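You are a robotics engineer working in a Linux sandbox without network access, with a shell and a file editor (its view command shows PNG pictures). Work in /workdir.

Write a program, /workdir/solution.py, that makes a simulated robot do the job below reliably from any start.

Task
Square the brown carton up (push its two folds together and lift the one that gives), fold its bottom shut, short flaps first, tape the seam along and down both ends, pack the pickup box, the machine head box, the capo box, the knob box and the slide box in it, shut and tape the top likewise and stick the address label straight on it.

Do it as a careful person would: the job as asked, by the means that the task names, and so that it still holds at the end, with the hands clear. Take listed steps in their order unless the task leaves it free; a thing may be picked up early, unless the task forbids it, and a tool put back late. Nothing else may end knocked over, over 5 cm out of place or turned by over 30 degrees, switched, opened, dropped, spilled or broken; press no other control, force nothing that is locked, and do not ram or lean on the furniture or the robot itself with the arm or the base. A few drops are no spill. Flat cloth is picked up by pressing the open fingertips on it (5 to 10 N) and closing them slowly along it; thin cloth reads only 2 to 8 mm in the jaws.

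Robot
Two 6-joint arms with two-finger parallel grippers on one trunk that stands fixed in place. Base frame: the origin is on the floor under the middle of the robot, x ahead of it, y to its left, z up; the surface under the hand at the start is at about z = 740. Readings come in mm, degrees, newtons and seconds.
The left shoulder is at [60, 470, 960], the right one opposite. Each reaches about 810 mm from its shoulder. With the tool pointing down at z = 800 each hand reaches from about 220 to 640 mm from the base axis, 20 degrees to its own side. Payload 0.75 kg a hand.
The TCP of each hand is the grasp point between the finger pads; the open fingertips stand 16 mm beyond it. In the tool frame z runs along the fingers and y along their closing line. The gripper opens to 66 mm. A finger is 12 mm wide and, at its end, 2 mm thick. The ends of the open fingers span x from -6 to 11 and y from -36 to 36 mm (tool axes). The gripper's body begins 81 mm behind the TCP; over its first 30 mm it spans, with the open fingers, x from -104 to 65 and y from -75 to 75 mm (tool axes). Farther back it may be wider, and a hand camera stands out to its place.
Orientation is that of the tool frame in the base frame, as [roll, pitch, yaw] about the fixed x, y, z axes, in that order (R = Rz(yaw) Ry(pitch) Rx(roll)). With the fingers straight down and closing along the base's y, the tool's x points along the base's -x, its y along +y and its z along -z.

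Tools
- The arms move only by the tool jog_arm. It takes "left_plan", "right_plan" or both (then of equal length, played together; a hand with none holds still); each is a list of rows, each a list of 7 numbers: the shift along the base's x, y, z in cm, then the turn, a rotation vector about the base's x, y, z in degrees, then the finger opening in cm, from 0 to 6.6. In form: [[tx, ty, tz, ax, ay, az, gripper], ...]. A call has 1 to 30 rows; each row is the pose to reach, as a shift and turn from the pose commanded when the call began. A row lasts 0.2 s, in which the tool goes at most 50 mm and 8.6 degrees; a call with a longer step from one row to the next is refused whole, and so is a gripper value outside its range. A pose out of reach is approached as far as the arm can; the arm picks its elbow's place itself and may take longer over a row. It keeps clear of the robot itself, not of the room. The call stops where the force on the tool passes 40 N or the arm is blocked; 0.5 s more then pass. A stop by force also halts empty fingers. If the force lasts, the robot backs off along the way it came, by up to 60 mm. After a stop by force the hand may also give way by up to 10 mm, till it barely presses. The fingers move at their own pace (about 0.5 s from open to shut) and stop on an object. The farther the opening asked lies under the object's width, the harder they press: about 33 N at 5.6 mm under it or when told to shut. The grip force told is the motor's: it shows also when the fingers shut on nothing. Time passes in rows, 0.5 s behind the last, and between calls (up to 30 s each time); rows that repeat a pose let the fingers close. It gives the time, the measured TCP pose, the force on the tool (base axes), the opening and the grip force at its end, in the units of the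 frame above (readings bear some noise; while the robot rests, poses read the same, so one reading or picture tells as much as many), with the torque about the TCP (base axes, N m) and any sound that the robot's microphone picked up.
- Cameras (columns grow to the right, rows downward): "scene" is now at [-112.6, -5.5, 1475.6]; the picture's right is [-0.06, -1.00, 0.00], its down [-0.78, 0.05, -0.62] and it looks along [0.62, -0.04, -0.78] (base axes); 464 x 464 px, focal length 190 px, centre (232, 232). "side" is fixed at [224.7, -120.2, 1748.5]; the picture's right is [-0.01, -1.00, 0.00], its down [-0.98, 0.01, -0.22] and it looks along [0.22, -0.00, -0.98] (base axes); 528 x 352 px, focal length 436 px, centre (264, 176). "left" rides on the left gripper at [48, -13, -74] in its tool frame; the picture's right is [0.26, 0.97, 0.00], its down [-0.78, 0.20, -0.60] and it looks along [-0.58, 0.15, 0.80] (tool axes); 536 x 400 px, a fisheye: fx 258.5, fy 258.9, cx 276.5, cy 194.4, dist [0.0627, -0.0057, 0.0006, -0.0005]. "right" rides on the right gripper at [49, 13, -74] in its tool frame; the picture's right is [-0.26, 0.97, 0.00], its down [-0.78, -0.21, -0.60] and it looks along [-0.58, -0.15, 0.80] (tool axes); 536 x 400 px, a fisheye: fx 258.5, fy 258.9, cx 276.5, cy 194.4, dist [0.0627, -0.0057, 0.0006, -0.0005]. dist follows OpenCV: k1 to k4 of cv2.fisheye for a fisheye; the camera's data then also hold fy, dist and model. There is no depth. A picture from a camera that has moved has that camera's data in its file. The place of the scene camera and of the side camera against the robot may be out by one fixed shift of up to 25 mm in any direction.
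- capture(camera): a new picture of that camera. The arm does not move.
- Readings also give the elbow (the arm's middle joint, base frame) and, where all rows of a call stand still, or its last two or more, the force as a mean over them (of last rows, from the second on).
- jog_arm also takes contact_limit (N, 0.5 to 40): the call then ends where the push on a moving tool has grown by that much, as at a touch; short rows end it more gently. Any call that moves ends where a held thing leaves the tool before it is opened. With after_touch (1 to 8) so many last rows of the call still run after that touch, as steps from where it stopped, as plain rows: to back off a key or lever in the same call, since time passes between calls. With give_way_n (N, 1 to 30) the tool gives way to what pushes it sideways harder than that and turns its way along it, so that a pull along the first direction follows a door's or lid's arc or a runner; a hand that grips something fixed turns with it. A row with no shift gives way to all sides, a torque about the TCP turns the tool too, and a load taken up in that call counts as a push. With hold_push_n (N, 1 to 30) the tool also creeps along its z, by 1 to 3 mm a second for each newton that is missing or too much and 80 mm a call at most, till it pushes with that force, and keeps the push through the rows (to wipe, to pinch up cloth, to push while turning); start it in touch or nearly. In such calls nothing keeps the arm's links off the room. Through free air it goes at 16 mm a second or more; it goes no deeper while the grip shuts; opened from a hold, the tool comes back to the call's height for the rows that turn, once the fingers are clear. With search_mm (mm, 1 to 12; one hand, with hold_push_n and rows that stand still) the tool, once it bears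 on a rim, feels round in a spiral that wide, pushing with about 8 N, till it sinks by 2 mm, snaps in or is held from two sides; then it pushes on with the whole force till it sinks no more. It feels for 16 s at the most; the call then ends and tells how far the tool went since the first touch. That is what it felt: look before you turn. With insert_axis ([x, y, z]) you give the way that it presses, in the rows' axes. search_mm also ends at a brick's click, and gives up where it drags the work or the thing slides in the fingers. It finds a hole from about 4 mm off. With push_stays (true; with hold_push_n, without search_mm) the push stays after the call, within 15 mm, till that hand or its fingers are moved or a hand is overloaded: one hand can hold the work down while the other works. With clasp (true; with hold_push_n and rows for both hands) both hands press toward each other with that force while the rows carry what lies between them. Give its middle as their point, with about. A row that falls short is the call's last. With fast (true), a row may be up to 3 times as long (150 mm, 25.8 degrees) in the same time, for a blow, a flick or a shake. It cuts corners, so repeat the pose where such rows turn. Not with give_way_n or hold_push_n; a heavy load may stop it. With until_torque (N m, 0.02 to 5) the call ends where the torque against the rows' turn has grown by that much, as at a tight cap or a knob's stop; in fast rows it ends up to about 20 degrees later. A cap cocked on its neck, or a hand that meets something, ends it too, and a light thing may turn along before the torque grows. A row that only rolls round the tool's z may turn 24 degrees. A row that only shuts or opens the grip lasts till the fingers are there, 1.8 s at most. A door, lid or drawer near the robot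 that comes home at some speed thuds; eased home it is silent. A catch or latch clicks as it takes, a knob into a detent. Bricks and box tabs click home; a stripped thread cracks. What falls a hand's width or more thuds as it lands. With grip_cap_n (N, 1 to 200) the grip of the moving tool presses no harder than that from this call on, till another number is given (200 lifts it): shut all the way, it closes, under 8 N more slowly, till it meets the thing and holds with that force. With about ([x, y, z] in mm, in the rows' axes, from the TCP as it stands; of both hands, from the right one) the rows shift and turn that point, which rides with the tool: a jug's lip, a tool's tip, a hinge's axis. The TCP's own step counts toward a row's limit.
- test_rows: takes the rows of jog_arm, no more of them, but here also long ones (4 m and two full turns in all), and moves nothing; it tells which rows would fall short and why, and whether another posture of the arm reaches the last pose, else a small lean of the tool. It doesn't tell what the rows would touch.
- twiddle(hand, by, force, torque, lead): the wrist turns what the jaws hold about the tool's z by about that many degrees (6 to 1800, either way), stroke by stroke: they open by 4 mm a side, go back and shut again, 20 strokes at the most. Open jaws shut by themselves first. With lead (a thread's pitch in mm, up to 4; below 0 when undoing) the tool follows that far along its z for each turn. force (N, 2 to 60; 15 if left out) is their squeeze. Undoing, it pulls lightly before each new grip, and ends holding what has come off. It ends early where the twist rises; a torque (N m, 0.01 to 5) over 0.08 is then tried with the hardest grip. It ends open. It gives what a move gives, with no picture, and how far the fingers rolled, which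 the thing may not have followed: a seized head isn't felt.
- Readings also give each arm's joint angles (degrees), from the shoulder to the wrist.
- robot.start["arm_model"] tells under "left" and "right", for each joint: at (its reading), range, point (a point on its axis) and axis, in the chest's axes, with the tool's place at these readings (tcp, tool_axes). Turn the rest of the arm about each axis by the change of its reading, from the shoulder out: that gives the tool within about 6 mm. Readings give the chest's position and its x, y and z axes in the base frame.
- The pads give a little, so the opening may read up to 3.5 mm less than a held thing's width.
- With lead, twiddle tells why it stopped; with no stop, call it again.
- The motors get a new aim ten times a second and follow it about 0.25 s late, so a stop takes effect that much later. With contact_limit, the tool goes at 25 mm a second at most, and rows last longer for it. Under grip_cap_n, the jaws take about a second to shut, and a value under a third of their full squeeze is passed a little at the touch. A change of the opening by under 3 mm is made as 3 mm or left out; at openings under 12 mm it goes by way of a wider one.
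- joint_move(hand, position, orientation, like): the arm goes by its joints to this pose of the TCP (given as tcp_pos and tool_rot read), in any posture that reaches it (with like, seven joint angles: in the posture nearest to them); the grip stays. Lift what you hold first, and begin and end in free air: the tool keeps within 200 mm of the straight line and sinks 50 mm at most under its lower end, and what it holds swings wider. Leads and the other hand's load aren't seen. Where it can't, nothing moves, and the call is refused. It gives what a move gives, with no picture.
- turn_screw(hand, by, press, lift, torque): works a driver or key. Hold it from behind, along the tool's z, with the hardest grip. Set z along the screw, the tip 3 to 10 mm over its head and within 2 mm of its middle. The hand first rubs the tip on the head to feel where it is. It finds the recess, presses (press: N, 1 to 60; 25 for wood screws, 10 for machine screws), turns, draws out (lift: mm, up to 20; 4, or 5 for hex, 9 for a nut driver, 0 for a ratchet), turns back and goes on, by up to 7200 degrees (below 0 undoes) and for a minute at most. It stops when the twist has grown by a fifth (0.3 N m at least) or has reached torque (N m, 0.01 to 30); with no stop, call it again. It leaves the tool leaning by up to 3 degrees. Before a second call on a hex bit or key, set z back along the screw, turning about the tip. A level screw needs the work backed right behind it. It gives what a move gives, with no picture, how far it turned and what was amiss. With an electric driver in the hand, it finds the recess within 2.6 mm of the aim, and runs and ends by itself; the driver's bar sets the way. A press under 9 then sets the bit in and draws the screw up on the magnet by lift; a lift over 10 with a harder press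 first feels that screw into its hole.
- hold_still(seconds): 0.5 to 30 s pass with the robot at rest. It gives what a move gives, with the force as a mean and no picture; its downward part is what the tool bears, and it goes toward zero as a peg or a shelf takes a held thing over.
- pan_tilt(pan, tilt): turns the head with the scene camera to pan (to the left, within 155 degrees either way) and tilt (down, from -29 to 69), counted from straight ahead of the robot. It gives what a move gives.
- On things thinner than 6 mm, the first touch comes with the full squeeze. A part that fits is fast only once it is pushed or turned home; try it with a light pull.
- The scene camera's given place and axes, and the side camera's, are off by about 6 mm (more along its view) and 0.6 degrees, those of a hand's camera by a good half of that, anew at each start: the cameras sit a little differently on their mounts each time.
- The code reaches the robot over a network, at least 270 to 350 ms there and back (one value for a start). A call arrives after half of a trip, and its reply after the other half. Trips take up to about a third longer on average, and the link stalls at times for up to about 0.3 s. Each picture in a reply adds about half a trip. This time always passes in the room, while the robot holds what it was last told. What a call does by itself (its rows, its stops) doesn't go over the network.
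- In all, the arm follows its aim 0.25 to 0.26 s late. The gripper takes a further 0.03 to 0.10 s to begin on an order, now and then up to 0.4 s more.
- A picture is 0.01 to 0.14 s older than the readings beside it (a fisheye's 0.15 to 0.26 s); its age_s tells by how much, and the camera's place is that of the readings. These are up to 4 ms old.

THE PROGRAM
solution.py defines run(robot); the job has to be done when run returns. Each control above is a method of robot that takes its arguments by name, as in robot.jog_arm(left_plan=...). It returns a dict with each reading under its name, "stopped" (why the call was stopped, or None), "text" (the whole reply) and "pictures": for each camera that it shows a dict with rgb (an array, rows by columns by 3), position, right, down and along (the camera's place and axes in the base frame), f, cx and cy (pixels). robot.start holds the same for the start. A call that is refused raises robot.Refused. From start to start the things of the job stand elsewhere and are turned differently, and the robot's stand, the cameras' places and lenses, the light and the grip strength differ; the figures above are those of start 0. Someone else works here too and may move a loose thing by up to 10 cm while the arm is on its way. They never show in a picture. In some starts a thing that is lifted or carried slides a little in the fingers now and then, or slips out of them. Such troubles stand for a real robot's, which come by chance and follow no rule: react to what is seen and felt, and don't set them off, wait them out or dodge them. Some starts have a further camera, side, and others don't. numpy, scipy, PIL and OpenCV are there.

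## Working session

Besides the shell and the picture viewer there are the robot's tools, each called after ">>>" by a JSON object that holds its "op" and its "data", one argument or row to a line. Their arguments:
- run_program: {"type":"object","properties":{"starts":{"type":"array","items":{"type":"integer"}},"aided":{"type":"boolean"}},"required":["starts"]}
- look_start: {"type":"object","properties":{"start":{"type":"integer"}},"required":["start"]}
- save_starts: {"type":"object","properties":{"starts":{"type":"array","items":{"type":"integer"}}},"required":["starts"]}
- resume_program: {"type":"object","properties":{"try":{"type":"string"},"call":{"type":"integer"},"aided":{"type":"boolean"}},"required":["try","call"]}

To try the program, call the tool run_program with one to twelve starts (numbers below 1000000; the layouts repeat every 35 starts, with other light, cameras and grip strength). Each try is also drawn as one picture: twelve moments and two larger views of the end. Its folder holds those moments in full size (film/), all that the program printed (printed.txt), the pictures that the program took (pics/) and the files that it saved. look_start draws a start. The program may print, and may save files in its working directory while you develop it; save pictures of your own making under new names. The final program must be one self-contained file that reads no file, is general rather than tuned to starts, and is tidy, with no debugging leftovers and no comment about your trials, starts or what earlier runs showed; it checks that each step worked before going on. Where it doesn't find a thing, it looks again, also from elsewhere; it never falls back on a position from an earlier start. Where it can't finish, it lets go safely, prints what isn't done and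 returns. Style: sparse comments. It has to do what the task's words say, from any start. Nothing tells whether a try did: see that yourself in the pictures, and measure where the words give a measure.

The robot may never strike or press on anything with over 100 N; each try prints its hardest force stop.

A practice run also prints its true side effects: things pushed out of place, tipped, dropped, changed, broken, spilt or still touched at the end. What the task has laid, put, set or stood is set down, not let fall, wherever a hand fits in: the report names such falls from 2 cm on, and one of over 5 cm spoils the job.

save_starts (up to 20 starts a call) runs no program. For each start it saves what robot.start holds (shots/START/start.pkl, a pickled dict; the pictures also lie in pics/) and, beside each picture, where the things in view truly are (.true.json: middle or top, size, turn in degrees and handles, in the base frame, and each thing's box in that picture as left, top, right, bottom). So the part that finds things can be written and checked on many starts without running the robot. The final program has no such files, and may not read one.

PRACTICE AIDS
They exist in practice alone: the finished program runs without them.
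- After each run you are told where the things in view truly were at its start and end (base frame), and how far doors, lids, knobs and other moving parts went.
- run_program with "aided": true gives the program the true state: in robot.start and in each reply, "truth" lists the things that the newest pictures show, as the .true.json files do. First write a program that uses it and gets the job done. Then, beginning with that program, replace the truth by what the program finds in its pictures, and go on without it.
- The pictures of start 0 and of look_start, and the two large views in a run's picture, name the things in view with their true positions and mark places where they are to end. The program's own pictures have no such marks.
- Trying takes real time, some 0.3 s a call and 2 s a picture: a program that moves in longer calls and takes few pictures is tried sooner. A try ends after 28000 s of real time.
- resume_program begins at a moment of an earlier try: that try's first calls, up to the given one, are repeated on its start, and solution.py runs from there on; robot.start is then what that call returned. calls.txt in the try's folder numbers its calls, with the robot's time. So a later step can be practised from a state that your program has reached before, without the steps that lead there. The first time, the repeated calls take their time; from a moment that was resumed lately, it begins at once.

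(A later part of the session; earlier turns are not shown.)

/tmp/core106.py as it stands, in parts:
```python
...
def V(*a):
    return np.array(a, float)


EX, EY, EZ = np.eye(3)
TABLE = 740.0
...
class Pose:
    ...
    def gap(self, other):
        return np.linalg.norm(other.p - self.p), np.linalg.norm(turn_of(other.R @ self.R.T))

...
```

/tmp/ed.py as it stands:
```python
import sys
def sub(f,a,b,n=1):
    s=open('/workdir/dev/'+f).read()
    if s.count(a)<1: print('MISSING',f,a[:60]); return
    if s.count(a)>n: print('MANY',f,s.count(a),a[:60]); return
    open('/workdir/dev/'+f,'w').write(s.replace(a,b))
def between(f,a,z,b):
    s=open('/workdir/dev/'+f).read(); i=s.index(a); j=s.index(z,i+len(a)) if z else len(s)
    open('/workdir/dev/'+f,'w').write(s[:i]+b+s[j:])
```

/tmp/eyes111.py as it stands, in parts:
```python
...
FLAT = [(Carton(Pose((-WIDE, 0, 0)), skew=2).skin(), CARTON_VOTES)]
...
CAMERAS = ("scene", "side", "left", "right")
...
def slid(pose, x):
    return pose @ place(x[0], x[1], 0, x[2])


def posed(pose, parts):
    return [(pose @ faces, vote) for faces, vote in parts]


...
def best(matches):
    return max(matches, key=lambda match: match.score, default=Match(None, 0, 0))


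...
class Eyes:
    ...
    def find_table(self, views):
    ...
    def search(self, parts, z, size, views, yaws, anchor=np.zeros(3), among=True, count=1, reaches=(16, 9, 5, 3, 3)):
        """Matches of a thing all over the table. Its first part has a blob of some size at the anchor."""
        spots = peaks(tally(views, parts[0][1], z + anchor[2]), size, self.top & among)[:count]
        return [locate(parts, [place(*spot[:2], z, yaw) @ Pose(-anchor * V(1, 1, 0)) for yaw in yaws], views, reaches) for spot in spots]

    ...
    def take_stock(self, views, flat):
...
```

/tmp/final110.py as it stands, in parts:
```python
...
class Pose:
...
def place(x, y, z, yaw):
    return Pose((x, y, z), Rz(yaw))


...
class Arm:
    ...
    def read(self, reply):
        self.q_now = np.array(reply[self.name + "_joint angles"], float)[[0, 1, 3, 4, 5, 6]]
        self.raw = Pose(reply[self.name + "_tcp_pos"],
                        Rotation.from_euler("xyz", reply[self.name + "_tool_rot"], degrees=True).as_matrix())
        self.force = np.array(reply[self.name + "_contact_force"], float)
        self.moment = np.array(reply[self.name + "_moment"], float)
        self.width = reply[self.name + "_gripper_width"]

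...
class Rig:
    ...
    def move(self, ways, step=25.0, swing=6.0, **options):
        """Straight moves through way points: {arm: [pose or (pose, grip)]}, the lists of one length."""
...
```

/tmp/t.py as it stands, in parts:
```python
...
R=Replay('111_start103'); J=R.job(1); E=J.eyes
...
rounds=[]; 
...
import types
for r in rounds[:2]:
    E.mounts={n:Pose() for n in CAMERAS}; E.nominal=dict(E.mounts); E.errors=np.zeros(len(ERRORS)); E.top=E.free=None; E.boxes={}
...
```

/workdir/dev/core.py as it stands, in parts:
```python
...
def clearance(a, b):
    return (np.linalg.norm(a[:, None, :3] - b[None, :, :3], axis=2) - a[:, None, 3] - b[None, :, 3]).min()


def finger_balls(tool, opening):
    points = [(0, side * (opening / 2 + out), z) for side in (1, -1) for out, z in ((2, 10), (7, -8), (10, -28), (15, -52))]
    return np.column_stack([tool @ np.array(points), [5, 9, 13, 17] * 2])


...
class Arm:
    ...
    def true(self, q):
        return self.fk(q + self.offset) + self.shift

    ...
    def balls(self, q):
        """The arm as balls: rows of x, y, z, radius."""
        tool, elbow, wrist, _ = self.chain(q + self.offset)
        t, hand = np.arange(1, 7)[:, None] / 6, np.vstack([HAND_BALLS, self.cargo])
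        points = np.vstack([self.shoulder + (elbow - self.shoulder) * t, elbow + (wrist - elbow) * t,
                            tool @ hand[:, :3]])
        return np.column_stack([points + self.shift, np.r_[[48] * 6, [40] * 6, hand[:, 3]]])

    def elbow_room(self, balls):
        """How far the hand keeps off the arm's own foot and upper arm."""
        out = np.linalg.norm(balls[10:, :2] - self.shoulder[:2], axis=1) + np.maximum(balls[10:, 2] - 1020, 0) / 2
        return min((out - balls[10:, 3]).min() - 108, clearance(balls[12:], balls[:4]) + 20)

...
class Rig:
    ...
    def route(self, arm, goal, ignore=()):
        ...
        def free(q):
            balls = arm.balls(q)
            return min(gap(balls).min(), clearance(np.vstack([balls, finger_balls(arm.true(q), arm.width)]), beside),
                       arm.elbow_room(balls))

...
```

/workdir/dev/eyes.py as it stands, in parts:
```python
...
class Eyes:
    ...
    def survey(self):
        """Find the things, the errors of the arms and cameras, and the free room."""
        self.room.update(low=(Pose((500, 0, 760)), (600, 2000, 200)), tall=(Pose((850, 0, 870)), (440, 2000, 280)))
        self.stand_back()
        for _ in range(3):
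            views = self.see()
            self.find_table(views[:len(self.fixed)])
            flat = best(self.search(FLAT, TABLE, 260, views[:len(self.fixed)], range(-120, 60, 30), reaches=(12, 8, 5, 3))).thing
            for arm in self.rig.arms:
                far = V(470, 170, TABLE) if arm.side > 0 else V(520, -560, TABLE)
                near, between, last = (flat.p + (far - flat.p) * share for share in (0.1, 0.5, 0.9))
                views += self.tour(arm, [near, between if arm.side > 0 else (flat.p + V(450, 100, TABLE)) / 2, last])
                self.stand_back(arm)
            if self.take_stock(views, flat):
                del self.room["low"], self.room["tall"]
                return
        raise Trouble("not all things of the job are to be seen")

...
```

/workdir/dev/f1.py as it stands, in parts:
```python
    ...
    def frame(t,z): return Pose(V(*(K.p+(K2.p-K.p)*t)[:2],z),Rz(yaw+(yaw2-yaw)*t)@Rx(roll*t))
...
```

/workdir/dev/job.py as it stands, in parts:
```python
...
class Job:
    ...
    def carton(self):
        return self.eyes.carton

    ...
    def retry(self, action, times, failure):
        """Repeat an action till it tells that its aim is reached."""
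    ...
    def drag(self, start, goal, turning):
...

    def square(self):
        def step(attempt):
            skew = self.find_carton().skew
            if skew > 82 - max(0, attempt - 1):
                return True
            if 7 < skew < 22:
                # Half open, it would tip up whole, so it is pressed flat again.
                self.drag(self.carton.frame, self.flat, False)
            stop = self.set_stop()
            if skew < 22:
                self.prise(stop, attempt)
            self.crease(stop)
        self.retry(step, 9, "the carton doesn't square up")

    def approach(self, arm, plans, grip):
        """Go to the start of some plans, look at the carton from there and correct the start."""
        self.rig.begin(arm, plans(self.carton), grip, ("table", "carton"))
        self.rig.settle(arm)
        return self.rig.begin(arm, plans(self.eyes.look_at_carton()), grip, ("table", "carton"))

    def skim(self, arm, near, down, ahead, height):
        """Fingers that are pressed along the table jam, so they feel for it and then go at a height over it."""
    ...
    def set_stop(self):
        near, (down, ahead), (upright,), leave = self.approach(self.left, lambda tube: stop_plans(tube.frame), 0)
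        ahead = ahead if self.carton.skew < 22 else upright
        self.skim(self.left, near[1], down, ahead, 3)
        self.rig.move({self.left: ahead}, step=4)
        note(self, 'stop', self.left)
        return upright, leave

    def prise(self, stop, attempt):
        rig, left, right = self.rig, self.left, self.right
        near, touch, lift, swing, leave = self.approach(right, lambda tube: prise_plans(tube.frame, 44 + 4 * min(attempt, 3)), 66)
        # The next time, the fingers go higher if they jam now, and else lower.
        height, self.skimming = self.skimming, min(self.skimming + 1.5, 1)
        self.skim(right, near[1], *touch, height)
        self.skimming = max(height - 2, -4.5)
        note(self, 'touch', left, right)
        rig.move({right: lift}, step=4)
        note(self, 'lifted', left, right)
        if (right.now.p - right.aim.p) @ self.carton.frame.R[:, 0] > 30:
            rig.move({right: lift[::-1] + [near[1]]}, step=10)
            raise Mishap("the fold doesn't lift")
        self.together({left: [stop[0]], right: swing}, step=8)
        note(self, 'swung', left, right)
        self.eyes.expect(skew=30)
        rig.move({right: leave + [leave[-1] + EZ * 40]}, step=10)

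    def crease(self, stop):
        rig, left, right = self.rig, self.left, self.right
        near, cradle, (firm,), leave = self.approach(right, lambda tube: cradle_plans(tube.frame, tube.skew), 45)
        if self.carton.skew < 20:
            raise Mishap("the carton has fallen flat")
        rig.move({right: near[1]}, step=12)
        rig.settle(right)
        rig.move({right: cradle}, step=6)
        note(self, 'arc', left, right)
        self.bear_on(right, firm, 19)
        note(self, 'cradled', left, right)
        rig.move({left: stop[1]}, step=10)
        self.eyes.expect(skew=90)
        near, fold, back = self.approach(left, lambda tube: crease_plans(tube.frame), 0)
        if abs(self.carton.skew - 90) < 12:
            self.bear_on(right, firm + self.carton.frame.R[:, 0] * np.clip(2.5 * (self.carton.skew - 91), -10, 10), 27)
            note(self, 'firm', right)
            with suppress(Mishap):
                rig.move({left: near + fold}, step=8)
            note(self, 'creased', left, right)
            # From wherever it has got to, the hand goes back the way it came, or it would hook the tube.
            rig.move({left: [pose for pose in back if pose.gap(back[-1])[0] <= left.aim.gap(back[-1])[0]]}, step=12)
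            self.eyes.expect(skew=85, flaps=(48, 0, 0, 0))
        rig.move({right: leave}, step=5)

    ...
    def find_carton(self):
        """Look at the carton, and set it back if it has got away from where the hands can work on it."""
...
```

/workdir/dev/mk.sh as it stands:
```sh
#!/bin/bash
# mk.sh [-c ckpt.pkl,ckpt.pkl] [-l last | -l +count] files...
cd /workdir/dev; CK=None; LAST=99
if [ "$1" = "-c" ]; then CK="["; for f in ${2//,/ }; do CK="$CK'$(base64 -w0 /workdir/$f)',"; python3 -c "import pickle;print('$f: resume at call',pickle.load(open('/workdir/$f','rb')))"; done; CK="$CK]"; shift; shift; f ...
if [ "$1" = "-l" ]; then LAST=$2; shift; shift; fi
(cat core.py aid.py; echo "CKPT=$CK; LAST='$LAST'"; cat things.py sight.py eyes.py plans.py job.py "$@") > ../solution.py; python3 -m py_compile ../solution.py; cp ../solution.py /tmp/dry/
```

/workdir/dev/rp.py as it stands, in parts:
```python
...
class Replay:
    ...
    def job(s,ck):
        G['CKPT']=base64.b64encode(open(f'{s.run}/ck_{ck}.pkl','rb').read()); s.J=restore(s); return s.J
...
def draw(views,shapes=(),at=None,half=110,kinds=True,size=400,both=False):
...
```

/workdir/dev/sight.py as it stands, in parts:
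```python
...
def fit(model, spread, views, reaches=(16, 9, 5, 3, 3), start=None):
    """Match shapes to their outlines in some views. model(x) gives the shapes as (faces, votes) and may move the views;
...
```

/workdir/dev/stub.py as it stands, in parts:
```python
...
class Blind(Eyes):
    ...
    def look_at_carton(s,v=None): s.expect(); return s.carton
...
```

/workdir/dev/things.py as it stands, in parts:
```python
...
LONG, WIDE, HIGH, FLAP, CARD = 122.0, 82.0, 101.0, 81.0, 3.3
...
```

```bash
cd /workdir; cat >> /tmp/t.py <<'E'
views=R.views(*rounds[0]); 
E.find_table(views[:2]); m=best(E.search(FLAT,TABLE,260,views[:2],range(-120,60,30),reaches=(12,8,5,3))); E.take_stock(views,m.thing)
fl=place(463,-223,740,-88)
vs=[views[i] for i in (0,1,4,8,13,14)]
draw(vs[:4],[fl@FLAT[0][0]],at=fl.p,half=330,both=True,size=380)
print([ (v.name,[round(x) for x in fit(lambda x: posed(slid(fl,x*0),FLAT),V(1,1,1),[v],(4,))[1:]]) for v in views])
E
sed -i 's/for r in rounds\[:2\]/for r in rounds[:1]/' /tmp/t.py; python3 /tmp/t.py | tail -1; cat dev/sight.py
```

```text
[('scene', [72, 3]), ('side', [126, 4]), ('left', [60, 1]), ('right', [41, 18]), ('left', [80, 15]), ('left', [92, 16]), ('left', [48, 2]), ('left', [109, 2]), ('left', [78, 6]), ('left', [49, 0]), ('left', [64, 5]), ('left', [60, 3]), ('left', [55, 0]), ('right', [11, 13]), ('right', [33, 30]), ('right', [8, 3]), ('right', [31, 21]), ('right', [37, 29]), ('right', [34, 42]), ('right', [47, 45]), ('right', [21, 16]), ('right', [8, 28])]


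# ---------------------------------------------------------------- pictures

BARE, BROWN, ORANGE, RED, YELLOW, BLUE, GREEN, PALE, DARK, HIDDEN = range(10)
# Chroma against the table's green: red minus green, yellow minus blue.
HUES = np.array([(BARE, 0, 0), (BROWN, .115, .09), (BROWN, .15, .13), (BROWN, .17, .2), (ORANGE, .23, .3), (ORANGE, .28, .4),
                 (RED, .25, .12), (RED, .42, .23), (YELLOW, .1, .24), (YELLOW, .16, .4), (BLUE, -.03, -.2), (GREEN, -.11, .01),
                 (DARK, .085, .045), (PALE, .07, .02), (PALE, .055, -.06), (PALE, .04, -.1)], np.float32)
FINGER = np.array([(-9, -2, 19), (-9, 6, 19), (-30, 40, -45), (-40, -12, -80), (26, 44, -75), (26, -6, -75), (14, 4, 19)], float)


def votes(own, behind=(BARE,)):
    """For each kind of pixel: 1 where it shows a thing, -1 where it shows what can only lie behind it."""
    table = np.zeros(10, np.float32)
    table[list(own)], table[list(behind)] = 1, -1
    return table


def table_tint(rgb):
    pixels = rgb[::2, ::2].reshape(-1, 3) + 4.0
    r, g, b = pixels.T
    return np.median(pixels[(r < 0.95 * g) & (b < 0.88 * g) & (r > 0.7 * g) & (g > 60)], axis=0)


def sample(image, pixels, how=cv2.INTER_NEAREST):
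    spots = pixels.reshape(len(pixels), -1, 2).astype(np.float32)
    return cv2.remap(image, spots, None, how).reshape(pixels.shape[:-1] + image.shape[2:])


class View:
    """A picture, its pixels sorted by colour, with its camera."""

    def __init__(self, name, picture, tint):
        self.name = name
        u, _, vt = np.linalg.svd(np.stack([picture["right"], picture["down"], picture["along"]], 1))
        self.given = self.pose = Pose(picture["position"], u @ vt)
        self.f, self.c = V(picture["f"], picture.get("fy", picture["f"])), V(picture["cx"], picture["cy"]) - 0.5
        self.k = np.array(picture["dist"], float) if picture.get("model") == "fisheye" else None
        self.colour = ((picture["rgb"] + 4.0) / tint).astype(np.float32)
        r, g, b = cv2.split(cv2.GaussianBlur(self.colour, (0, 0), 0.7))
        light = r + g + b
        hue = np.dstack([(r - g) / light, (r + g - 2 * b) / light / 1.732])
        nearest = np.argmin([((hue - known) ** 2).sum(2) for known in HUES[:, 1:]], axis=0)
        self.kind = HUES[nearest, 0].astype(np.uint8)
        self.kind[(self.kind == PALE) & (light < 3) | (light < 1.0)] = DARK
        # White print on green has the table's hue.
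        self.kind[cv2.morphologyEx((self.kind == GREEN).astype(np.uint8), cv2.MORPH_CLOSE, np.ones((7, 7))) > 0] = GREEN
        self.dim = (self.kind == DARK) | (self.kind == BARE) & (light < 1.6)

    def bulge(self, t):
        t2 = t * t
        return 1 + t2 * (self.k[0] + t2 * (self.k[1] + t2 * (self.k[2] + t2 * self.k[3])))

    def project(self, points):
        X = (np.asarray(points, float) - self.pose.p) @ self.pose.R
        if self.k is None:
            return X[..., :2] / np.maximum(X[..., 2:], 30) * self.f + self.c
        r = np.maximum(np.hypot(X[..., 0], X[..., 1]), 1e-9)
        t = np.arctan2(r, X[..., 2])
        return X[..., :2] * (t * self.bulge(np.minimum(t, 1.6)) / r)[..., None] * self.f + self.c

    def ground(self):
        """Where each pixel's ray meets the table's plane."""
        slopes = (np.dstack(np.indices(self.kind.shape)[::-1]) - self.c) / self.f
        if self.k is not None:
            t, r = np.linspace(0, 1.5, 200), np.linalg.norm(slopes, axis=2, keepdims=True) + 1e-9
            slopes *= np.interp(r, t * self.bulge(t), np.tan(t)) / r
        rays = slopes @ self.pose.R.T[:2] + self.pose.R[:, 2]
        return self.pose.p + rays * (self.pose.p[2] - TABLE) / np.maximum(-rays[..., 2:], 0.05)

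    def zoom(self, points):
        """Pixels to the millimetre."""
        return self.f[0] / np.linalg.norm(points - self.pose.p, axis=-1)

    def hide(self, balls, outlines=()):
        """Mark the dark pixels that may show the robot itself."""
        mask = np.zeros_like(self.kind)
        for ball, pixel in zip(balls, self.project(balls[:, :3])):
            if (ball[:3] - self.pose.p) @ self.pose.R[:, 2] > ball[3]:
                cv2.circle(mask, tuple(pixel.astype(int).tolist()), int((ball[3] + 18) * self.zoom(ball[:3]) * 1.15), 1, -1)
        for outline in outlines:
            cv2.fillPoly(mask, [cv2.convexHull(self.project(edge_points(outline[None])[0]).astype(np.int32))], 1)
        self.kind[(mask > 0) & self.dim] = HIDDEN

    def shadow(self, faces, scale=1):
        """The pixels that some faces cover."""
        mask = np.zeros(np.multiply(self.kind.shape, scale), np.uint8)
        points, along = edge_points(faces)
        corners = (self.project(points - along / 2) + 0.5) * scale - 0.5
        for polygon in np.round(corners * 16).astype(np.int32).reshape(len(faces), -1, 2):
            cv2.fillPoly(mask, [polygon], 1, shift=4)
        return mask

    def cover(self, faces, vote):
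        """By how many pixels a shape covers more of its colour than of the background."""
        return cv2.calcHist([self.kind], [0], self.shadow(faces), [10], [0, 10]).ravel() @ vote

    def edges(self, faces, vote, reach):
        """Pair the points on a shape's outline with the edges seen near them.
        Gives their numbers, normals, edge pixels and weights, and the weight of those that the picture belies."""
        points, along = edge_points(faces)
        pixels = self.project(points)
        within = np.all((pixels > 4) & (pixels < V(*self.kind.shape[::-1]) - 5), axis=1)
        if not within.any():
            return None
        step = (self.project(points + along * 0.01) - pixels) * 100
        length = np.linalg.norm(step, axis=1) + 1e-9
        normal = step[:, ::-1] * V(1, -1) / length[:, None]
        beside = sample(self.shadow(faces, 3), (pixels[:, None] + normal[:, None] * V(-0.8, -3.5, 0.8, 3.5)[:, None]) * 3 + 1)
        beside = beside.reshape(-1, 2, 2).any(2)
        index = np.flatnonzero(within & (beside[:, 0] != beside[:, 1]))
        if not len(index):
            return None
        pixels, normal = pixels[index], normal[index] * np.where(beside[index, :1], 1, -1)
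        weight = np.minimum(length[index] / 10, 1.5)
        scale = np.clip(1.7 * self.zoom(points[index]), 1, 3)[:, None]
        reach = int(round(reach * np.median(scale)))
        line = lambda t: pixels[:, None] + normal[:, None] * t[..., None]
        seen = sample(vote[self.kind], line(np.arange(-reach - 4, reach + 5)))
        runs = np.lib.stride_tricks.sliding_window_view(seen, 4, axis=1).mean(2)
        inner, outer = runs[:, :-5], runs[:, 5:]
        merit = np.where((inner > 0.45) & (outer < -0.7), inner - outer - np.abs(np.arange(-reach, reach + 1)) * 0.03, -9)
        found, at = merit.max(1) > -9, merit.argmax(1) - reach
        belied = ~found & ((inner[:, reach] < -0.7) | (outer[:, reach] > 0.7))
        colours = sample(self.colour, line(at[:, None] + np.arange(-2.5, 3)), cv2.INTER_LINEAR)
        colours -= colours[:, -1:]
        share = np.clip((colours * colours[:, :1]).sum(2) / ((colours[:, :1] ** 2).sum(2) + 1e-6), 0, 1)
        edge = line((at + np.clip(share.sum(1) - 3, -1.2, 1.2))[:, None])[:, 0]
        return index[found], (normal / scale)[found], edge[found], weight[found], weight[belied].sum()


def fit(model, spread, views, reaches=(16, 9, 5, 3, 3), start=None):
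    """Match shapes to their outlines in some views. model(x) gives the shapes as (faces, votes) and may move the views;
    spread is how far each x is likely to be from zero. Gives x and the weights of the outline that is met and missed."""
    x = np.zeros(len(spread)) if start is None else start / spread
    for reach in reaches:
        shapes, pairs, missed = model(x * spread), [], 0.0
        firsts = np.cumsum([0] + [faces.size * 2 for faces, _ in shapes])
        for view in views:
            found = [(first, view.edges(*shape, reach)) for first, shape in zip(firsts, shapes)]
            found = [(first + edges[0], *edges[1:]) for first, edges in found if edges]
            if found:
                missed += sum(edges[4] for edges in found)
                pairs.append((view, *(np.concatenate(column) for column in list(zip(*found))[:4])))
        if not pairs:
            return x * spread, 0.0, 0.0

        def gaps(x):
            points = np.vstack([edge_points(faces)[0] for faces, _ in model(x * spread)])
            return np.concatenate([((view.project(points[index]) - edge) * normal).sum(1) for view, index, normal, edge, _ in pairs])

        gap, weight = gaps(x), np.concatenate([pair[4] for pair in pairs])
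        slope = np.column_stack([(gaps(x + nudge) - gap) * 1e3 for nudge in np.eye(len(x)) * 1e-3])
        step = np.zeros(len(x))
        for soft in (reach / 1.5, reach / 3, reach / 4):
            heavy = slope.T * weight / (1 + ((gap + slope @ step) / soft) ** 2)
            step = -np.linalg.solve(heavy @ slope + np.eye(len(x)), heavy @ gap + x)
        x = x + step
    near = np.abs(gap + slope @ step) < 1.8
    model(x * spread)
    return x * spread, weight[near].sum(), missed + weight[~near].sum()
```

View /workdir/v/a.png

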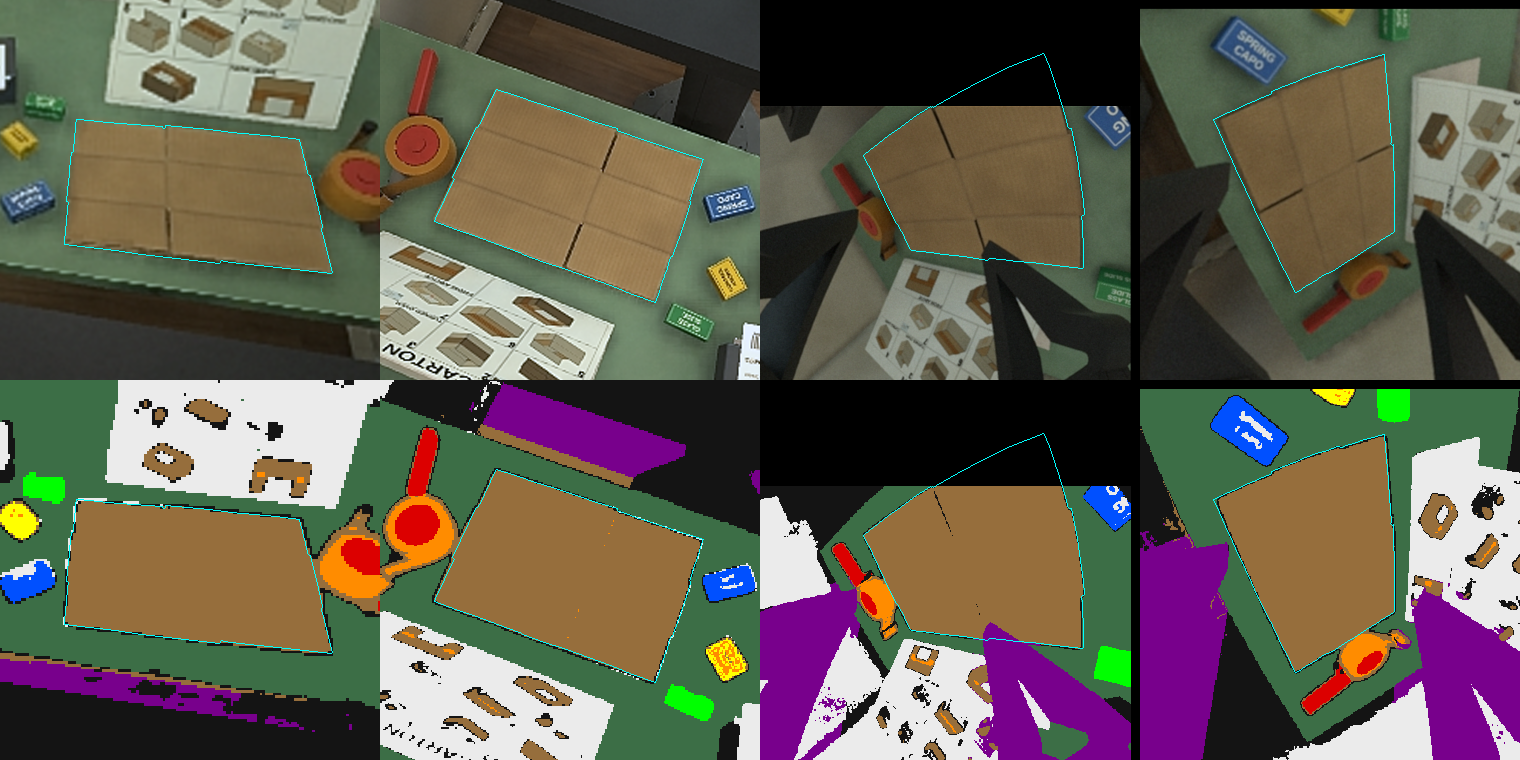

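```bash
cd /workdir; sed -i 's/^vs=.*/vs=[views[i] for i in (3,14,18,21)]; print(E.tints,[table_tint((v.colour*E.tints[v.name]-4).round()).round() for v in views if v.name=="right"])/' /tmp/t.py; python3 /tmp/t.py | tail -2 | head -1
```

```text
{'scene': array([108., 124.,  88.]), 'right': array([118., 135.,  93.]), 'left': array([118., 137.,  97.]), 'side': array([101., 118.,  82.])} [array([115., 131.,  90.]), array([105., 122.,  83.]), array([115., 131.,  91.]), array([107., 125.,  85.]), array([108., 122.,  83.]), array([114., 131.,  90.]), array([110., 128.,  87.]), array([113., 131.,  90.]), array([117., 134.,  93.]), array([104., 120.,  82.])]
```

View /workdir/v/a.png

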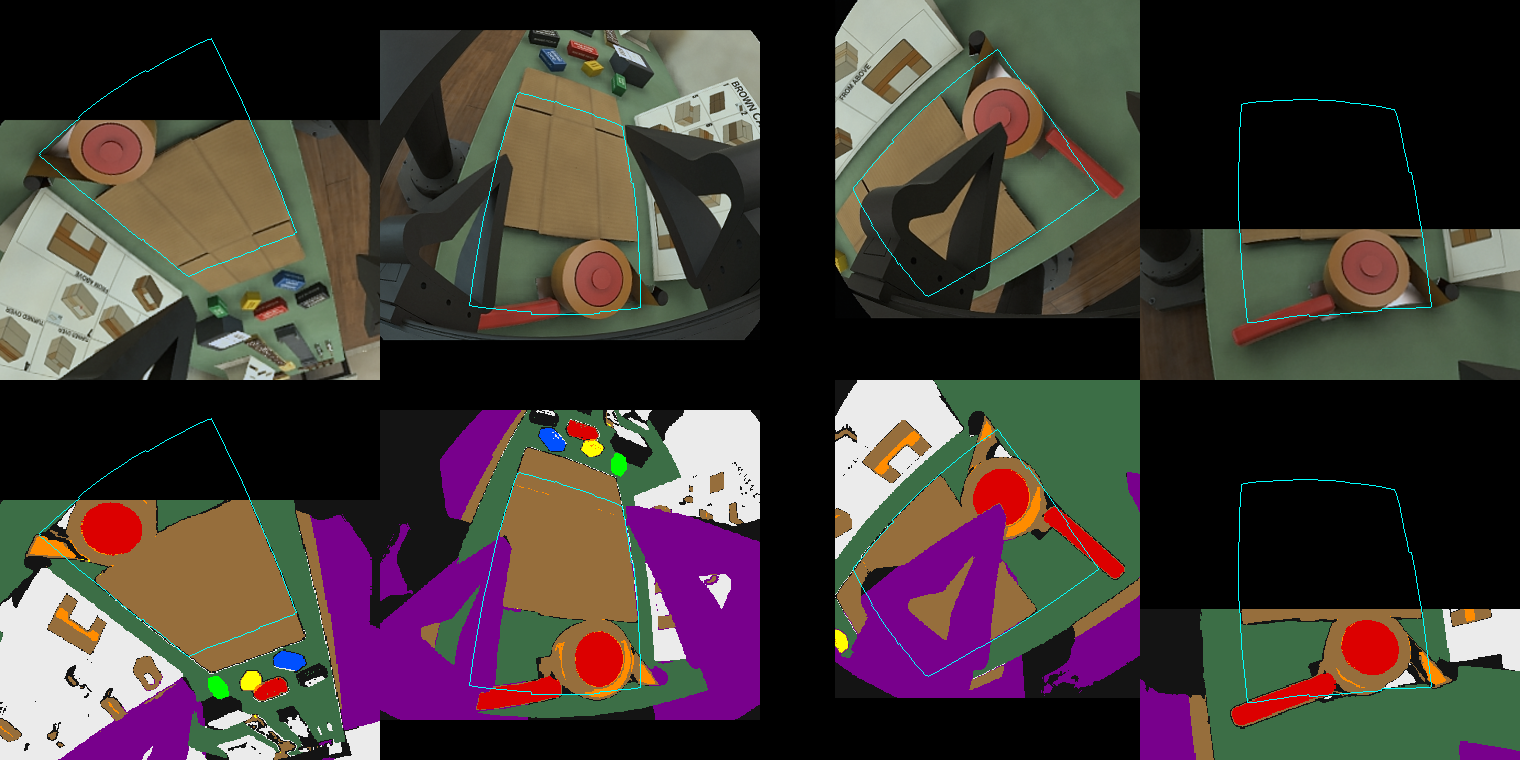

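```bash
cd /workdir; cat > /tmp/t.py <<'E'
exec(open('/workdir/dev/rp.py').read())
import sys
runs=sorted(glob.glob('/workdir/runs/10[5-9]_*')+glob.glob('/workdir/runs/111_*'))
runs=[r for r in runs if os.path.exists(r+'/ck_1.pkl') and os.path.exists(r+'/looks.pkl')][int(sys.argv[1])::2]
for r in runs:
    try: R=Replay(r.split('/')[-1]); J=R.job(1)
    except Exception as e: continue
    E=J.eyes; true=E.carton.frame@Pose((WIDE,0,0)); ns=sorted(R.L)[:len(E.fixed)]
    E.mounts={n:Pose() for n in CAMERAS}; E.top=E.free=None
    views=R.views(*ns); E.find_table(views); out=[]
    for re_ in ((12,8,5,3),(36,20,12,8,5,3)):
        m=best(E.search(FLAT,TABLE,260,views,range(-120,60,30),reaches=re_)); out.append((round(m.thing.gap(true)[0]),round(m.thing.gap(true)[1]),round(m.share,2)))
    if max(o[0] for o in out)>28 or max(o[1] for o in out)>4: print(r[-12:],len(views),out)
print(len(runs))
E
(python3 /tmp/t.py 0 > /tmp/g1.txt 2>&1 &); python3 /tmp/t.py 1; sleep 8; cat /tmp/g1.txt
```

```text
/106_start33 2 [(122, 1, np.float64(0.38)), (14, 0, np.float64(0.6))]
111_start119 2 [(116, 1, np.float64(0.51)), (23, 0, np.float64(0.88))]
18
/106_start14 2 [(133, 1, np.float64(0.47)), (14, 0, np.float64(0.95))]
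/107_start33 2 [(122, 1, np.float64(0.35)), (15, 0, np.float64(0.6))]
/107_start50 2 [(153, 1, np.float64(0.45)), (6, 0, np.float64(0.98))]
111_start103 2 [(126, 1, np.float64(0.35)), (10, 0, np.float64(0.79))]
111_start114 2 [(62, 0, np.float64(0.29)), (10, 0, np.float64(0.64))]
18
```

```bash
cd /workdir; cat > /tmp/e3.py <<'E'
exec(open('/tmp/ed.py').read())
sub('eyes.py','''            flat = best(self.search(FLAT, TABLE, 260, views[:len(self.fixed)], range(-120, 60, 30), reaches=(12, 8, 5, 3))).thing''',
'''            flat = best(self.search(FLAT, TABLE, 260, views[:len(self.fixed)], range(-120, 60, 30), reaches=(36, 20, 12, 8, 5, 3))).thing''')
sub('eyes.py','''        self.room.update(low=(Pose((500, 0, 760)), (600, 2000, 200)), tall=(Pose((850, 0, 870)), (440, 2000, 280)))''',
'''        self.room.update(low=(Pose((500, 0, 760)), (600, 2000, 200)), tall=(Pose((850, 0, 870)), (440, 2000, 280)),
                         side=(Pose((300, -830, 1000)), (2000, 200, 1000)))''')
sub('eyes.py','del self.room["low"], self.room["tall"]','del self.room["low"], self.room["tall"], self.room["side"]')
sub('core.py','''            balls = arm.balls(q)
            return min(gap(balls).min(), clearance(np.vstack([balls, finger_balls(arm.true(q), arm.width)]), beside),
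                       arm.elbow_room(balls))''','''            balls = arm.balls(q)
            whole = np.vstack([balls, finger_balls(arm.true(q), arm.width)])
            return min(gap(whole).min(), clearance(whole, beside), arm.elbow_room(balls))''')
E
python3 /tmp/e3.py; awk '/===== 2/,/===== 3/' runs/111_start119/log.txt | /tmp/f 200 | grep -v "^begin\|^TEXT" | sed 's/the force on the tool passed its limit//; s/(the readings are.*measured one//' | cut -c1-200 | head -60
```

```text
===== 2 square the carton up t 483.3 call 251
 see carton #255 324/0 [414.9 -17.3] -95 L skew 2(2.0) flaps [-0. 0. 0. -0.]([0.0, None, 0.1, None]) err[5.1 0.5] 0.1
 see carton #262 307/0 [414.9 -17.] -95 L skew 2(2.0) flaps [-0. 0. 0. -0.]([0.0, None, 0.1, 0.0]) err[5.1 0.8] 0.2
felt #266 l e[-0.3 1.9 4.3] F[-4.4 -7.5 11.4] w0 | C[411, -18, 742] yaw-95 lw=2 
stop #268 l e[0.5 3.1 6.3] F[-5. -5.4 10.7] w0 | C[412, -24, 742] yaw-96 lw=2 
 see carton #273 248/2 [416.8 -24.3] -96 L skew 2(2.0) flaps [-0. 0. 0. -0.]([0.0, 0.0, 0.1, None]) err[5.1 0.3] 0.3
felt #278 r e[1.4 1.4 6.5] F[ 10.4 -11.9 27.2] w66 | C[413, -26, 742] yaw-96 lw=2 
touch #279 l e[-2.5 7.4 4.2] F[-8.1 -1. 11.6] w0 r e[6.1 7.4 3.1] F[11.1 -3.4 14.2] w66 | C[415, -22, 742] yaw-98 lw=2 
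lifted #281 l e[-2.4 7.9 4.2] F[-5.6 -0.3 6.5] w0 r e[2.7 2. 0.8] F[ 4.1 0. -2.2] w66 | C[410, -22, 743] yaw-98 lw=44.6 
swung #282 l e[-3.1 3.1 3.3] F[ 1.2 4. -1.9] w0 r e[ 1.2 0.5 -1.2] F[ 3. -3.8 0.8] w66 | C[410, -9, 791] yaw-96 tilt24 lw=40.3 
 see carton #290 204/2 [414.3 -17.7] -96 L skew 13(13.1) flaps [-0. 0. 0. -0.]([0.0, None, 0.7, None]) err[4.5 0.9] 0.3
MISHAP the carton has fallen flat
 see carton #299 273/3 [413.7 -18.1] -96 L skew 13(13.1) flaps [-0. 0. 0. -0.]([0.0, None, 0.7, None]) err[4. 0.5] 0.3
drag1 #305 r e[-1.7 0.1 6.1] F[ 6.3 -4. 14.8] w40 | C[411, -17, 742] yaw-96.4 lw=2 
drag2 #306 r e[1.3 7.4 6.3] F[ 8.8 -2.4 10.3] w40 | C[411, -6, 742] yaw-96.4 lw=2 
 see carton #312 257/0 [414. -5.4] -96 L skew 2(2.0) flaps [-0. 0. 0. -0.]([-0.0, None, 0.4, 0.0]) err[4.3 1.2] 0.5
felt #315 l e[ 2.1 -1. 4.3] F[-6.3 -9.6 12.9] w0 | C[410, -6, 742] yaw-96.4 lw=2 
stop #317 l e[0.2 1.3 4.4] F[-11.5 -11.4 13.2] w0 | C[409, -12, 742] yaw-95.4 lw=3 
 see carton #326 248/1 [412.8 -13.2] -95 L skew 3(3.0) flaps [-0. 0. 0. -0.]([-0.0, -0.0, 0.4, 0.0]) err[5. 0.6] -0.1
felt #331 r e[ 0.8 -0.3 6.1] F[ 13.9 -11.8 28.5] w66 | C[409, -14, 742] yaw-95.3 lw=3 
STOP stopped in row 10 (right hand):  at 40 N  []
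MISHAP stopped in row 10 (right hand):  at 40 N 
RESYNC left True [0.7 1.8 5.1]
 see carton #342 320/0 [412.3 -13.7] -95 L skew 3(3.0) flaps [-0. 0. 0. -0.]([-0.0, None, 0.3, None]) err[4.5 0.1] -0.0
 see carton #347 310/1 [412.5 -13.4] -95 L skew 3(3.0) flaps [-0. 0. 0. -0.]([-0.0, None, 0.3, 0.0]) err[4.6 0.4] -0.0
felt #352 l e[-0.3 2.6 4.4] F[ -5.9 -10.7 12.1] w0 | C[408, -14, 742] yaw-95.3 lw=3 
stop #354 l e[0.3 3.7 6.4] F[-4.4 -4.8 9.3] w0 | C[409, -19, 742] yaw-96.3 lw=3.7 
 see carton #359 242/2 [413.7 -19.6] -96 L skew 4(3.7) flaps [-0. 0. 0. -0.]([-0.0, -0.0, 0.3, None]) err[4.9 1. ] 0.5
felt #365 r e[ 1.6 -0.3 6.5] F[ 10.8 -12.3 25.4] w66 | C[410, -21, 742] yaw-96.3 lw=3.7 
touch #366 l e[1.5 5.9 6. ] F[-2.9 -0.5 6.3] w0 r e[8.3 3.3 3.2] F[20.6 -9.7 20.9] w66 | C[410, -21, 742] yaw-96.3 lw=4.1 
lifted #368 l e[-4.2 10.2 4.5] F[-5.6 -0.4 6.3] w0 r e[ 1.1 -0.6 0. ] F[ 1.3 -0.6 -3. ] w66 | C[415, -15, 754] yaw-96 tilt6 lw=35.1 
swung #369 l e[-3.4 5.3 3.6] F[ 0.7 3.7 -3.2] w0 r e[ 1. -0.2 -2. ] F[ 3. -3.5 0.1] w66 | C[414, -1, 798] yaw-95 tilt28 lw=31.5 
 see carton #378 231/1 [415.7 -14.4] -95 L skew 7(6.9) flaps [-0. 0. 0. -0.]([-0.0, None, 0.3, None]) err[ 4.9 -0.5] -0.2
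MISHAP the carton has fallen flat
 see carton #388 296/0 [415.1 -14.9] -95 L skew 7(6.9) flaps [-0. 0. 0. -0.]([-0.0, -0.1, 0.3, None]) err[ 4.2 -0. ] -0.3
drag1 #395 r e[-1.1 -1. 5.3] F[ 3. -2.2 14.9] w40 | C[412, -14, 742] yaw-95.3 lw=2 
drag2 #396 r e[-0.1 3.9 5.8] F[-0.9 3.4 5.2] w40 | C[406, -6, 742] yaw-96.3 lw=2 
 see carton #403 256/3 [409.4 -7.6] -95 L skew 2(2.0) flaps [-0. 0. 0. -0.]([-0.0, None, 0.3, 0.0]) err[4.6 0.3] -0.2
felt #409 l e[1.2 1.6 4.2] F[ -7.1 -11.4 13.5] w0 | C[406, -8, 742] yaw-95.3 lw=2 
stop #411 l e[1.7 2. 4.3] F[ -9.9 -10.9 14.6] w0 | C[404, -15, 742] yaw-95.3 lw=3.1 
 see carton #419 250/2 [408.2 -15.7] -95 L skew 3(3.1) flaps [-0. 0. 0. -0.]([-0.0, -0.0, 0.3, 0.0]) err[4.4 0.1] 0.3
felt #423 r e[2.8 2.3 5.7] F[ 10.6 -11. 25.5] w66 | C[404, -16, 742] yaw-95.3 lw=3.1 
STOP stopped in row 10 (right hand):  at 40 N  []
MISHAP stopped in row 10 (right hand):  at 40 N 
RESYNC left True [-2. 2.3 5.6]
 see carton #434 319/0 [407.6 -16.5] -95 L skew 3(3.1) flaps [-0. 0. 0. -0.]([-0.0, None, 0.3, None]) err[4.8 0.3] 0.3
 see carton #440 312/0 [408. -16.2] -95 L skew 3(3.1) flaps [-0. 0. 0. -0.]([-0.0, None, 0.3, 0.0]) err[5.1 0.6] 0.3
felt #446 l e[-0.1 2.1 4.4] F[-6.8 -9.2 12.8] w0 | C[404, -17, 742] yaw-95.3 lw=3.1 
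stop #448 l e[1. 2.7 4.2] F[-8.5 -8.2 12.9] w0 | C[403, -23, 742] yaw-94.3 lw=4.1 
 see carton #454 237/3 [406.9 -23.5] -94 L skew 4(4.1) flaps [-0. 0. 0. -0.]([-0.0, -0.0, 0.3, None]) err[5. 0.6] -0.2
felt #457 r e[1.7 0.3 6.2] F[ 9.7 -12.3 25.7] w66 | C[403, -24, 742] yaw-94.3 lw=4.1 
touch #458 l e[2.3 5. 4. ] F[-3.1 -2.1 6.7] w0 r e[7.7 3.4 3.6] F[17.5 -6.8 16.5] w66 | C[403, -24, 742] yaw-94.3 lw=4.1 
lifted #460 l e[-3.5 12. 4.3] F[-6.3 0.2 6.8] w0 r e[2.6 1.1 0.9] F[ 2.3 -0.2 -3.3] w66 | C[408, -18, 747] yaw-96 tilt2.3 lw=40.1 
swung #461 l e[-2.6 5.2 3.4] F[ 1.2 4.8 -2.4] w0 r e[ 1.1 0.1 -1.3] F[ 3.4 -3.6 0.1] w66 | C[404, -7, 791] yaw-94 tilt24 lw=40.1 
 see carton #469 208/0 [408.1 -17.6] -94 L skew 13(13.1) flaps [-0. 0. 0. -0.]([-0.0, None, 0.3, None]) err[5.2 0.5] 0.1
MISHAP the carton has fallen flat
 see carton #478 284/2 [407.7 -18.1] -94 L skew 13(13.1) flaps [-0. 0. 0. -0.]([-0.0, None, 0.3, None]) err[ 4.8 -0.1] 0.1
drag1 #483 r e[-0.5 -0.4 3.3] F[ 1.7 -1.9 10.3] w40 | C[404, -17, 742] yaw-94.3 lw=2 
drag2 #484 r e[0.9 2.4 3.3] F[ 7.2 -3.3 6.5] w40 | C[406, -4, 742] yaw-94.3 lw=2 
 see carton #493 260/1 [410.1 -3.] -94 L skew 2(2.0) flaps [-0. 0. 0. -0.]([0.0, None, 0.3, 0.0]) err[4.2 0. ] -0.0
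```

```bash
cd /workdir; for f in runs/111*/log.txt runs/107*/log.txt; do echo "$(basename $(dirname $f) | cut -c1-3,10-) $(grep -m1 'site flat' $f | cut -c10-45) $(grep -m1 '^lifted' $f | /tmp/f 200 | sed -E 's/ w[0-9]+//g; s/^lifted #[0-9]+//')"; done | cut -c1-220
```

```text
111103  31 [430.  20. 740.] -104 30  l e[-11.6 12.4 5.3] F[-8.7 -0.1 6. ] r e[ 2.4 2.7 -0.3] F[ 5.7 0.8 -1.8] | C[443, 14, 742] yaw-106 lw=41.1 
111105  46 [ 390. -190.  740.] -96 47  l e[-6.2 12.6 4.2] F[-6.7 2.2 6.4] r e[3.7 2.2 0.7] F[ 5.3 4.7 -1. ] | C[405, -184, 742] yaw-98.2 lw=41.8 
111109  33 [ 450. -100.  740.] -96 54  l e[-7.6 12.3 6. ] F[-6. -0.2 6.7] r e[ 4.7 1.8 -0.6] F[ 4.7 0.1 -2.2] | C[468, -97, 742] yaw-100 lw=41.2 
111111  39 [ 430. -205.  740.] -78 33  l e[2.2 3.3 5. ] F[-8.8 -1.9 8.4] r e[7.6 0.2 7. ] F[8.9 2.9 1.9] | C[448, -222, 742] yaw-79 lw=45 
111112  22 [ 430. -190.  740.] -96 97  l e[-3.4 11.1 4.5] F[-7.5 0.3 7.5] r e[5.9 1.6 1.3] F[ 6.8 5.4 -0.5] | C[435, -186, 742] yaw-94.6 lw=42.4 
111113  25 [430. -25. 740.] -88 77  l e[-5.7 12.8 4.7] F[-7.4 0.5 9.8] r e[5.5 3.4 1.9] F[ 5.4 1.7 -1.1] | C[440, -33, 742] yaw-91 lw=42.7 
111114  34 [ 390. -190.  740.] -91 51  l e[-7.3 15. 4.4] F[-7.2 1. 6.2] r e[1.8 0.5 2.2] F[ 6.4 3.6 -0.9] | C[417, -196, 742] yaw-97.3 lw=43.4 
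111115  24 [ 450. -190.  740.] -88 47  l e[-2. 10.2 4.7] F[-8.3 -1. 8.7] r e[ 8.4 -0.1 1. ] F[ 8.5 5.7 -2. ] | C[465, -195, 742] yaw-87 lw=41.6 
111116  28 [ 410. -145.  740.] -96 32  l e[-5.9 13.6 4.7] F[-11.1 -0.5 9.2] r e[4.4 0.6 0.3] F[ 3.8 3.2 -2.5] | C[430, -157, 742] yaw-93.3 lw=40.5 
111117  36 [410. -10. 740.] -88 52  l e[-2.9 9.7 5. ] F[-7.6 0.3 9. ] r e[5.5 2.9 2.9] F[ 5.6 1.3 -1.5] | C[417, -24, 742] yaw-90.3 lw=43.4 
111118  33 [ 430. -145.  740.] -96 64  l e[-8.7 14.9 5.4] F[-6.9 2.2 6.2] r e[4.1 0.5 1.2] F[ 4.2 1.4 -1.8] | C[443, -152, 742] yaw-98 lw=42.1 
111119  47 [410. -10. 740.] -96 17  l e[-2.4 7.9 4.2] F[-5.6 -0.3 6.5] r e[2.7 2. 0.8] F[ 4.1 0. -2.2] | C[410, -22, 743] yaw-98 lw=44.6 
1072  30 [370. -40. 740.] -104 45  l e[-12.2 15. 4.4] F[-15.4 -0.6 12.3] r e[ 2.3 0.3 -0.7] F[ 4.2 0. -2.4] | C[383, -33, 745] yaw-103 tilt2 lw=37.1 
10721  28 [430. -10. 740.] -104 39  l e[-7.1 9.8 4.3] F[-6.1 -1.5 8.1] r e[ 2. 2.2 -2.2] F[ 4.4 -0.8 -2.1] | C[436, -23, 742] yaw-106 lw=40.7 
10726  90 [ 390. -265.  740.] -90 11  l e[-1. 9.4 5. ] F[-9.9 -1.5 8.6] r e[7.7 0.9 3.4] F[9.5 5.1 2.9] | C[405, -267, 742] yaw-91.2 lw=42.3 
1073  35 [ 390. -220.  740.] -90 31  l e[-1.8 10.5 5.2] F[-10.8 -1.8 9.2] r e[6. 2.8 3.7] F[8.9 4.4 0.5] | C[396, -225, 742] yaw-92 lw=44.5 
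10733  31 [430.  20. 740.] -104 30  l e[-14.8 12.9 5.7] F[-12.1 -1.1 9.6] r e[ 1.4 0.4 -0.5] F[ 2.2 0.1 -3.2] | C[453, 19, 745] yaw-101 tilt2 lw=36.9.3 
10736  31 [ 410. -115.  740.] -88 36  l e[ 0.7 11.8 9.8] F[-10.5 -1.7 13.3] r e[5.9 1.7 1.9] F[ 7.9 2.7 -0.3] | C[417, -115, 742] yaw-89 lw=42.8 
10740  27 [ 410. -205.  740.] -90 29  l e[-3. 10. 3.7] F[-6.4 -0.6 5. ] r e[5. 0.9 1.6] F[ 4.9 3.3 -1.7] | C[430, -209, 742] yaw-94 lw=42.6 
10744  34 [ 410. -175.  740.] -91 30  l e[-8.2 16.5 5. ] F[-10.9 0. 9.4] r e[ 1.3 0. -0. ] F[ 4.2 3. -1.8] | C[430, -173, 743] yaw-95 lw=41 
10745  24 [ 450. -190.  740.] -88 47  l e[-1.7 9.8 4.5] F[-7.6 -0.3 8.4] r e[ 6. -0.5 -0.2] F[ 5.4 4.8 -2.7] | C[461, -195, 742] yaw-87 lw=40.9 
10747  36 [450. -10. 740.] -76 33  l e[4.3 4.4 4.7] F[-6.3 -0.7 10.4] r e[8.6 1.6 3.9] F[ 7.4 -0.5 0.9] | C[463, -22, 742] yaw-77 lw=43.5 
10750  32 [ 430. -100.  740.] -90 40  l e[-6.6 12.2 3.8] F[-6.2 -0.2 6.1] r e[3.2 2.3 0.4] F[ 3.2 1.1 -2.2] | C[459, -100, 742] yaw-96 lw=41.9 
10757  32 [ 410. -100.  740.] -88 92  l e[-2.5 9.9 4.3] F[-10.5 -0.1 9.9] r e[6.6 0.1 0.7] F[ 5.9 0.6 -2.5] | C[421, -115, 742] yaw-88.4 lw=42 
```

```bash
cd /workdir; cat > /tmp/e4.py <<'E'
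exec(open('/tmp/ed.py').read())
between('job.py','    def square(self):','    def approach(self','''    def square(self):
        def step(attempt):
            skew = self.find_carton().skew
            if skew > 82 - max(0, attempt - 1):
                return True
            if 6 < skew < 22:
                # Half open, it would tip up whole, so it is pressed flat again.
                self.drag(self.carton.frame, self.flat, False)
            stop = self.set_stop()
            if skew < 22:
                self.prise(stop, attempt)
            self.crease(stop)
        self.retry(step, 12, "the carton doesn't square up")

''')
sub('job.py','''        # The next time, the fingers go higher if they jam now, and else lower.
        height, self.skimming = self.skimming, min(self.skimming + 1.5, 1)
        self.skim(right, near[1], *touch, height)
        self.skimming = max(height - 2, -4.5)
''','''        # The next time, the fingers go higher if they jam now, and lower if they miss the fold.
        height, self.skimming = self.skimming, min(self.skimming + 1.5, 1)
        self.skim(right, near[1], *touch, height)
        self.skimming = max(height - 2, -4.5)
''')
sub('job.py','''        rig.move({right: leave + [leave[-1] + EZ * 40]}, step=10)
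''','''        rig.move({right: leave + [leave[-1] + EZ * 40]}, step=10)
        if self.eyes.look_at_carton().skew > 5:
            self.skimming = height
''')
sub('job.py','if self.carton.skew < 20:','if self.carton.skew < 9:')
E
python3 /tmp/e4.py; bash dev/mk.sh -c runs/111_start119/ck_2.pkl,runs/111_start103/ck_2.pkl -l 2 stub.py; sed -n '/^def run/,$p' dev/stub.py
```

```text
runs/111_start119/ck_2.pkl: resume at call 251
runs/111_start103/ck_2.pkl: resume at call 404
def run(robot):
    global Eyes
    if DRY: Eyes=Blind
    robot=Counted(robot)
    job=restore(robot) if CKPT else Job(robot)
    if DRY: job.eyes.__class__=Blind
    steps=job.steps()
    first=FIRST if FIRST else getattr(job,'next',0)
    for k in range(first,min(len(steps),int(LAST)+(first if LAST[0]=='+' else 1))):
        log('=====',k,steps[k][0],'t',job.rig.reply['clock'],'call',robot.n); 
        try: job.do(steps[k][1])
        except Trouble as e:
            if DRY: raise
            print('TROUBLE',k,e); return
        job.next=k+1; checkpoint(str(k+1),job,robot)
```

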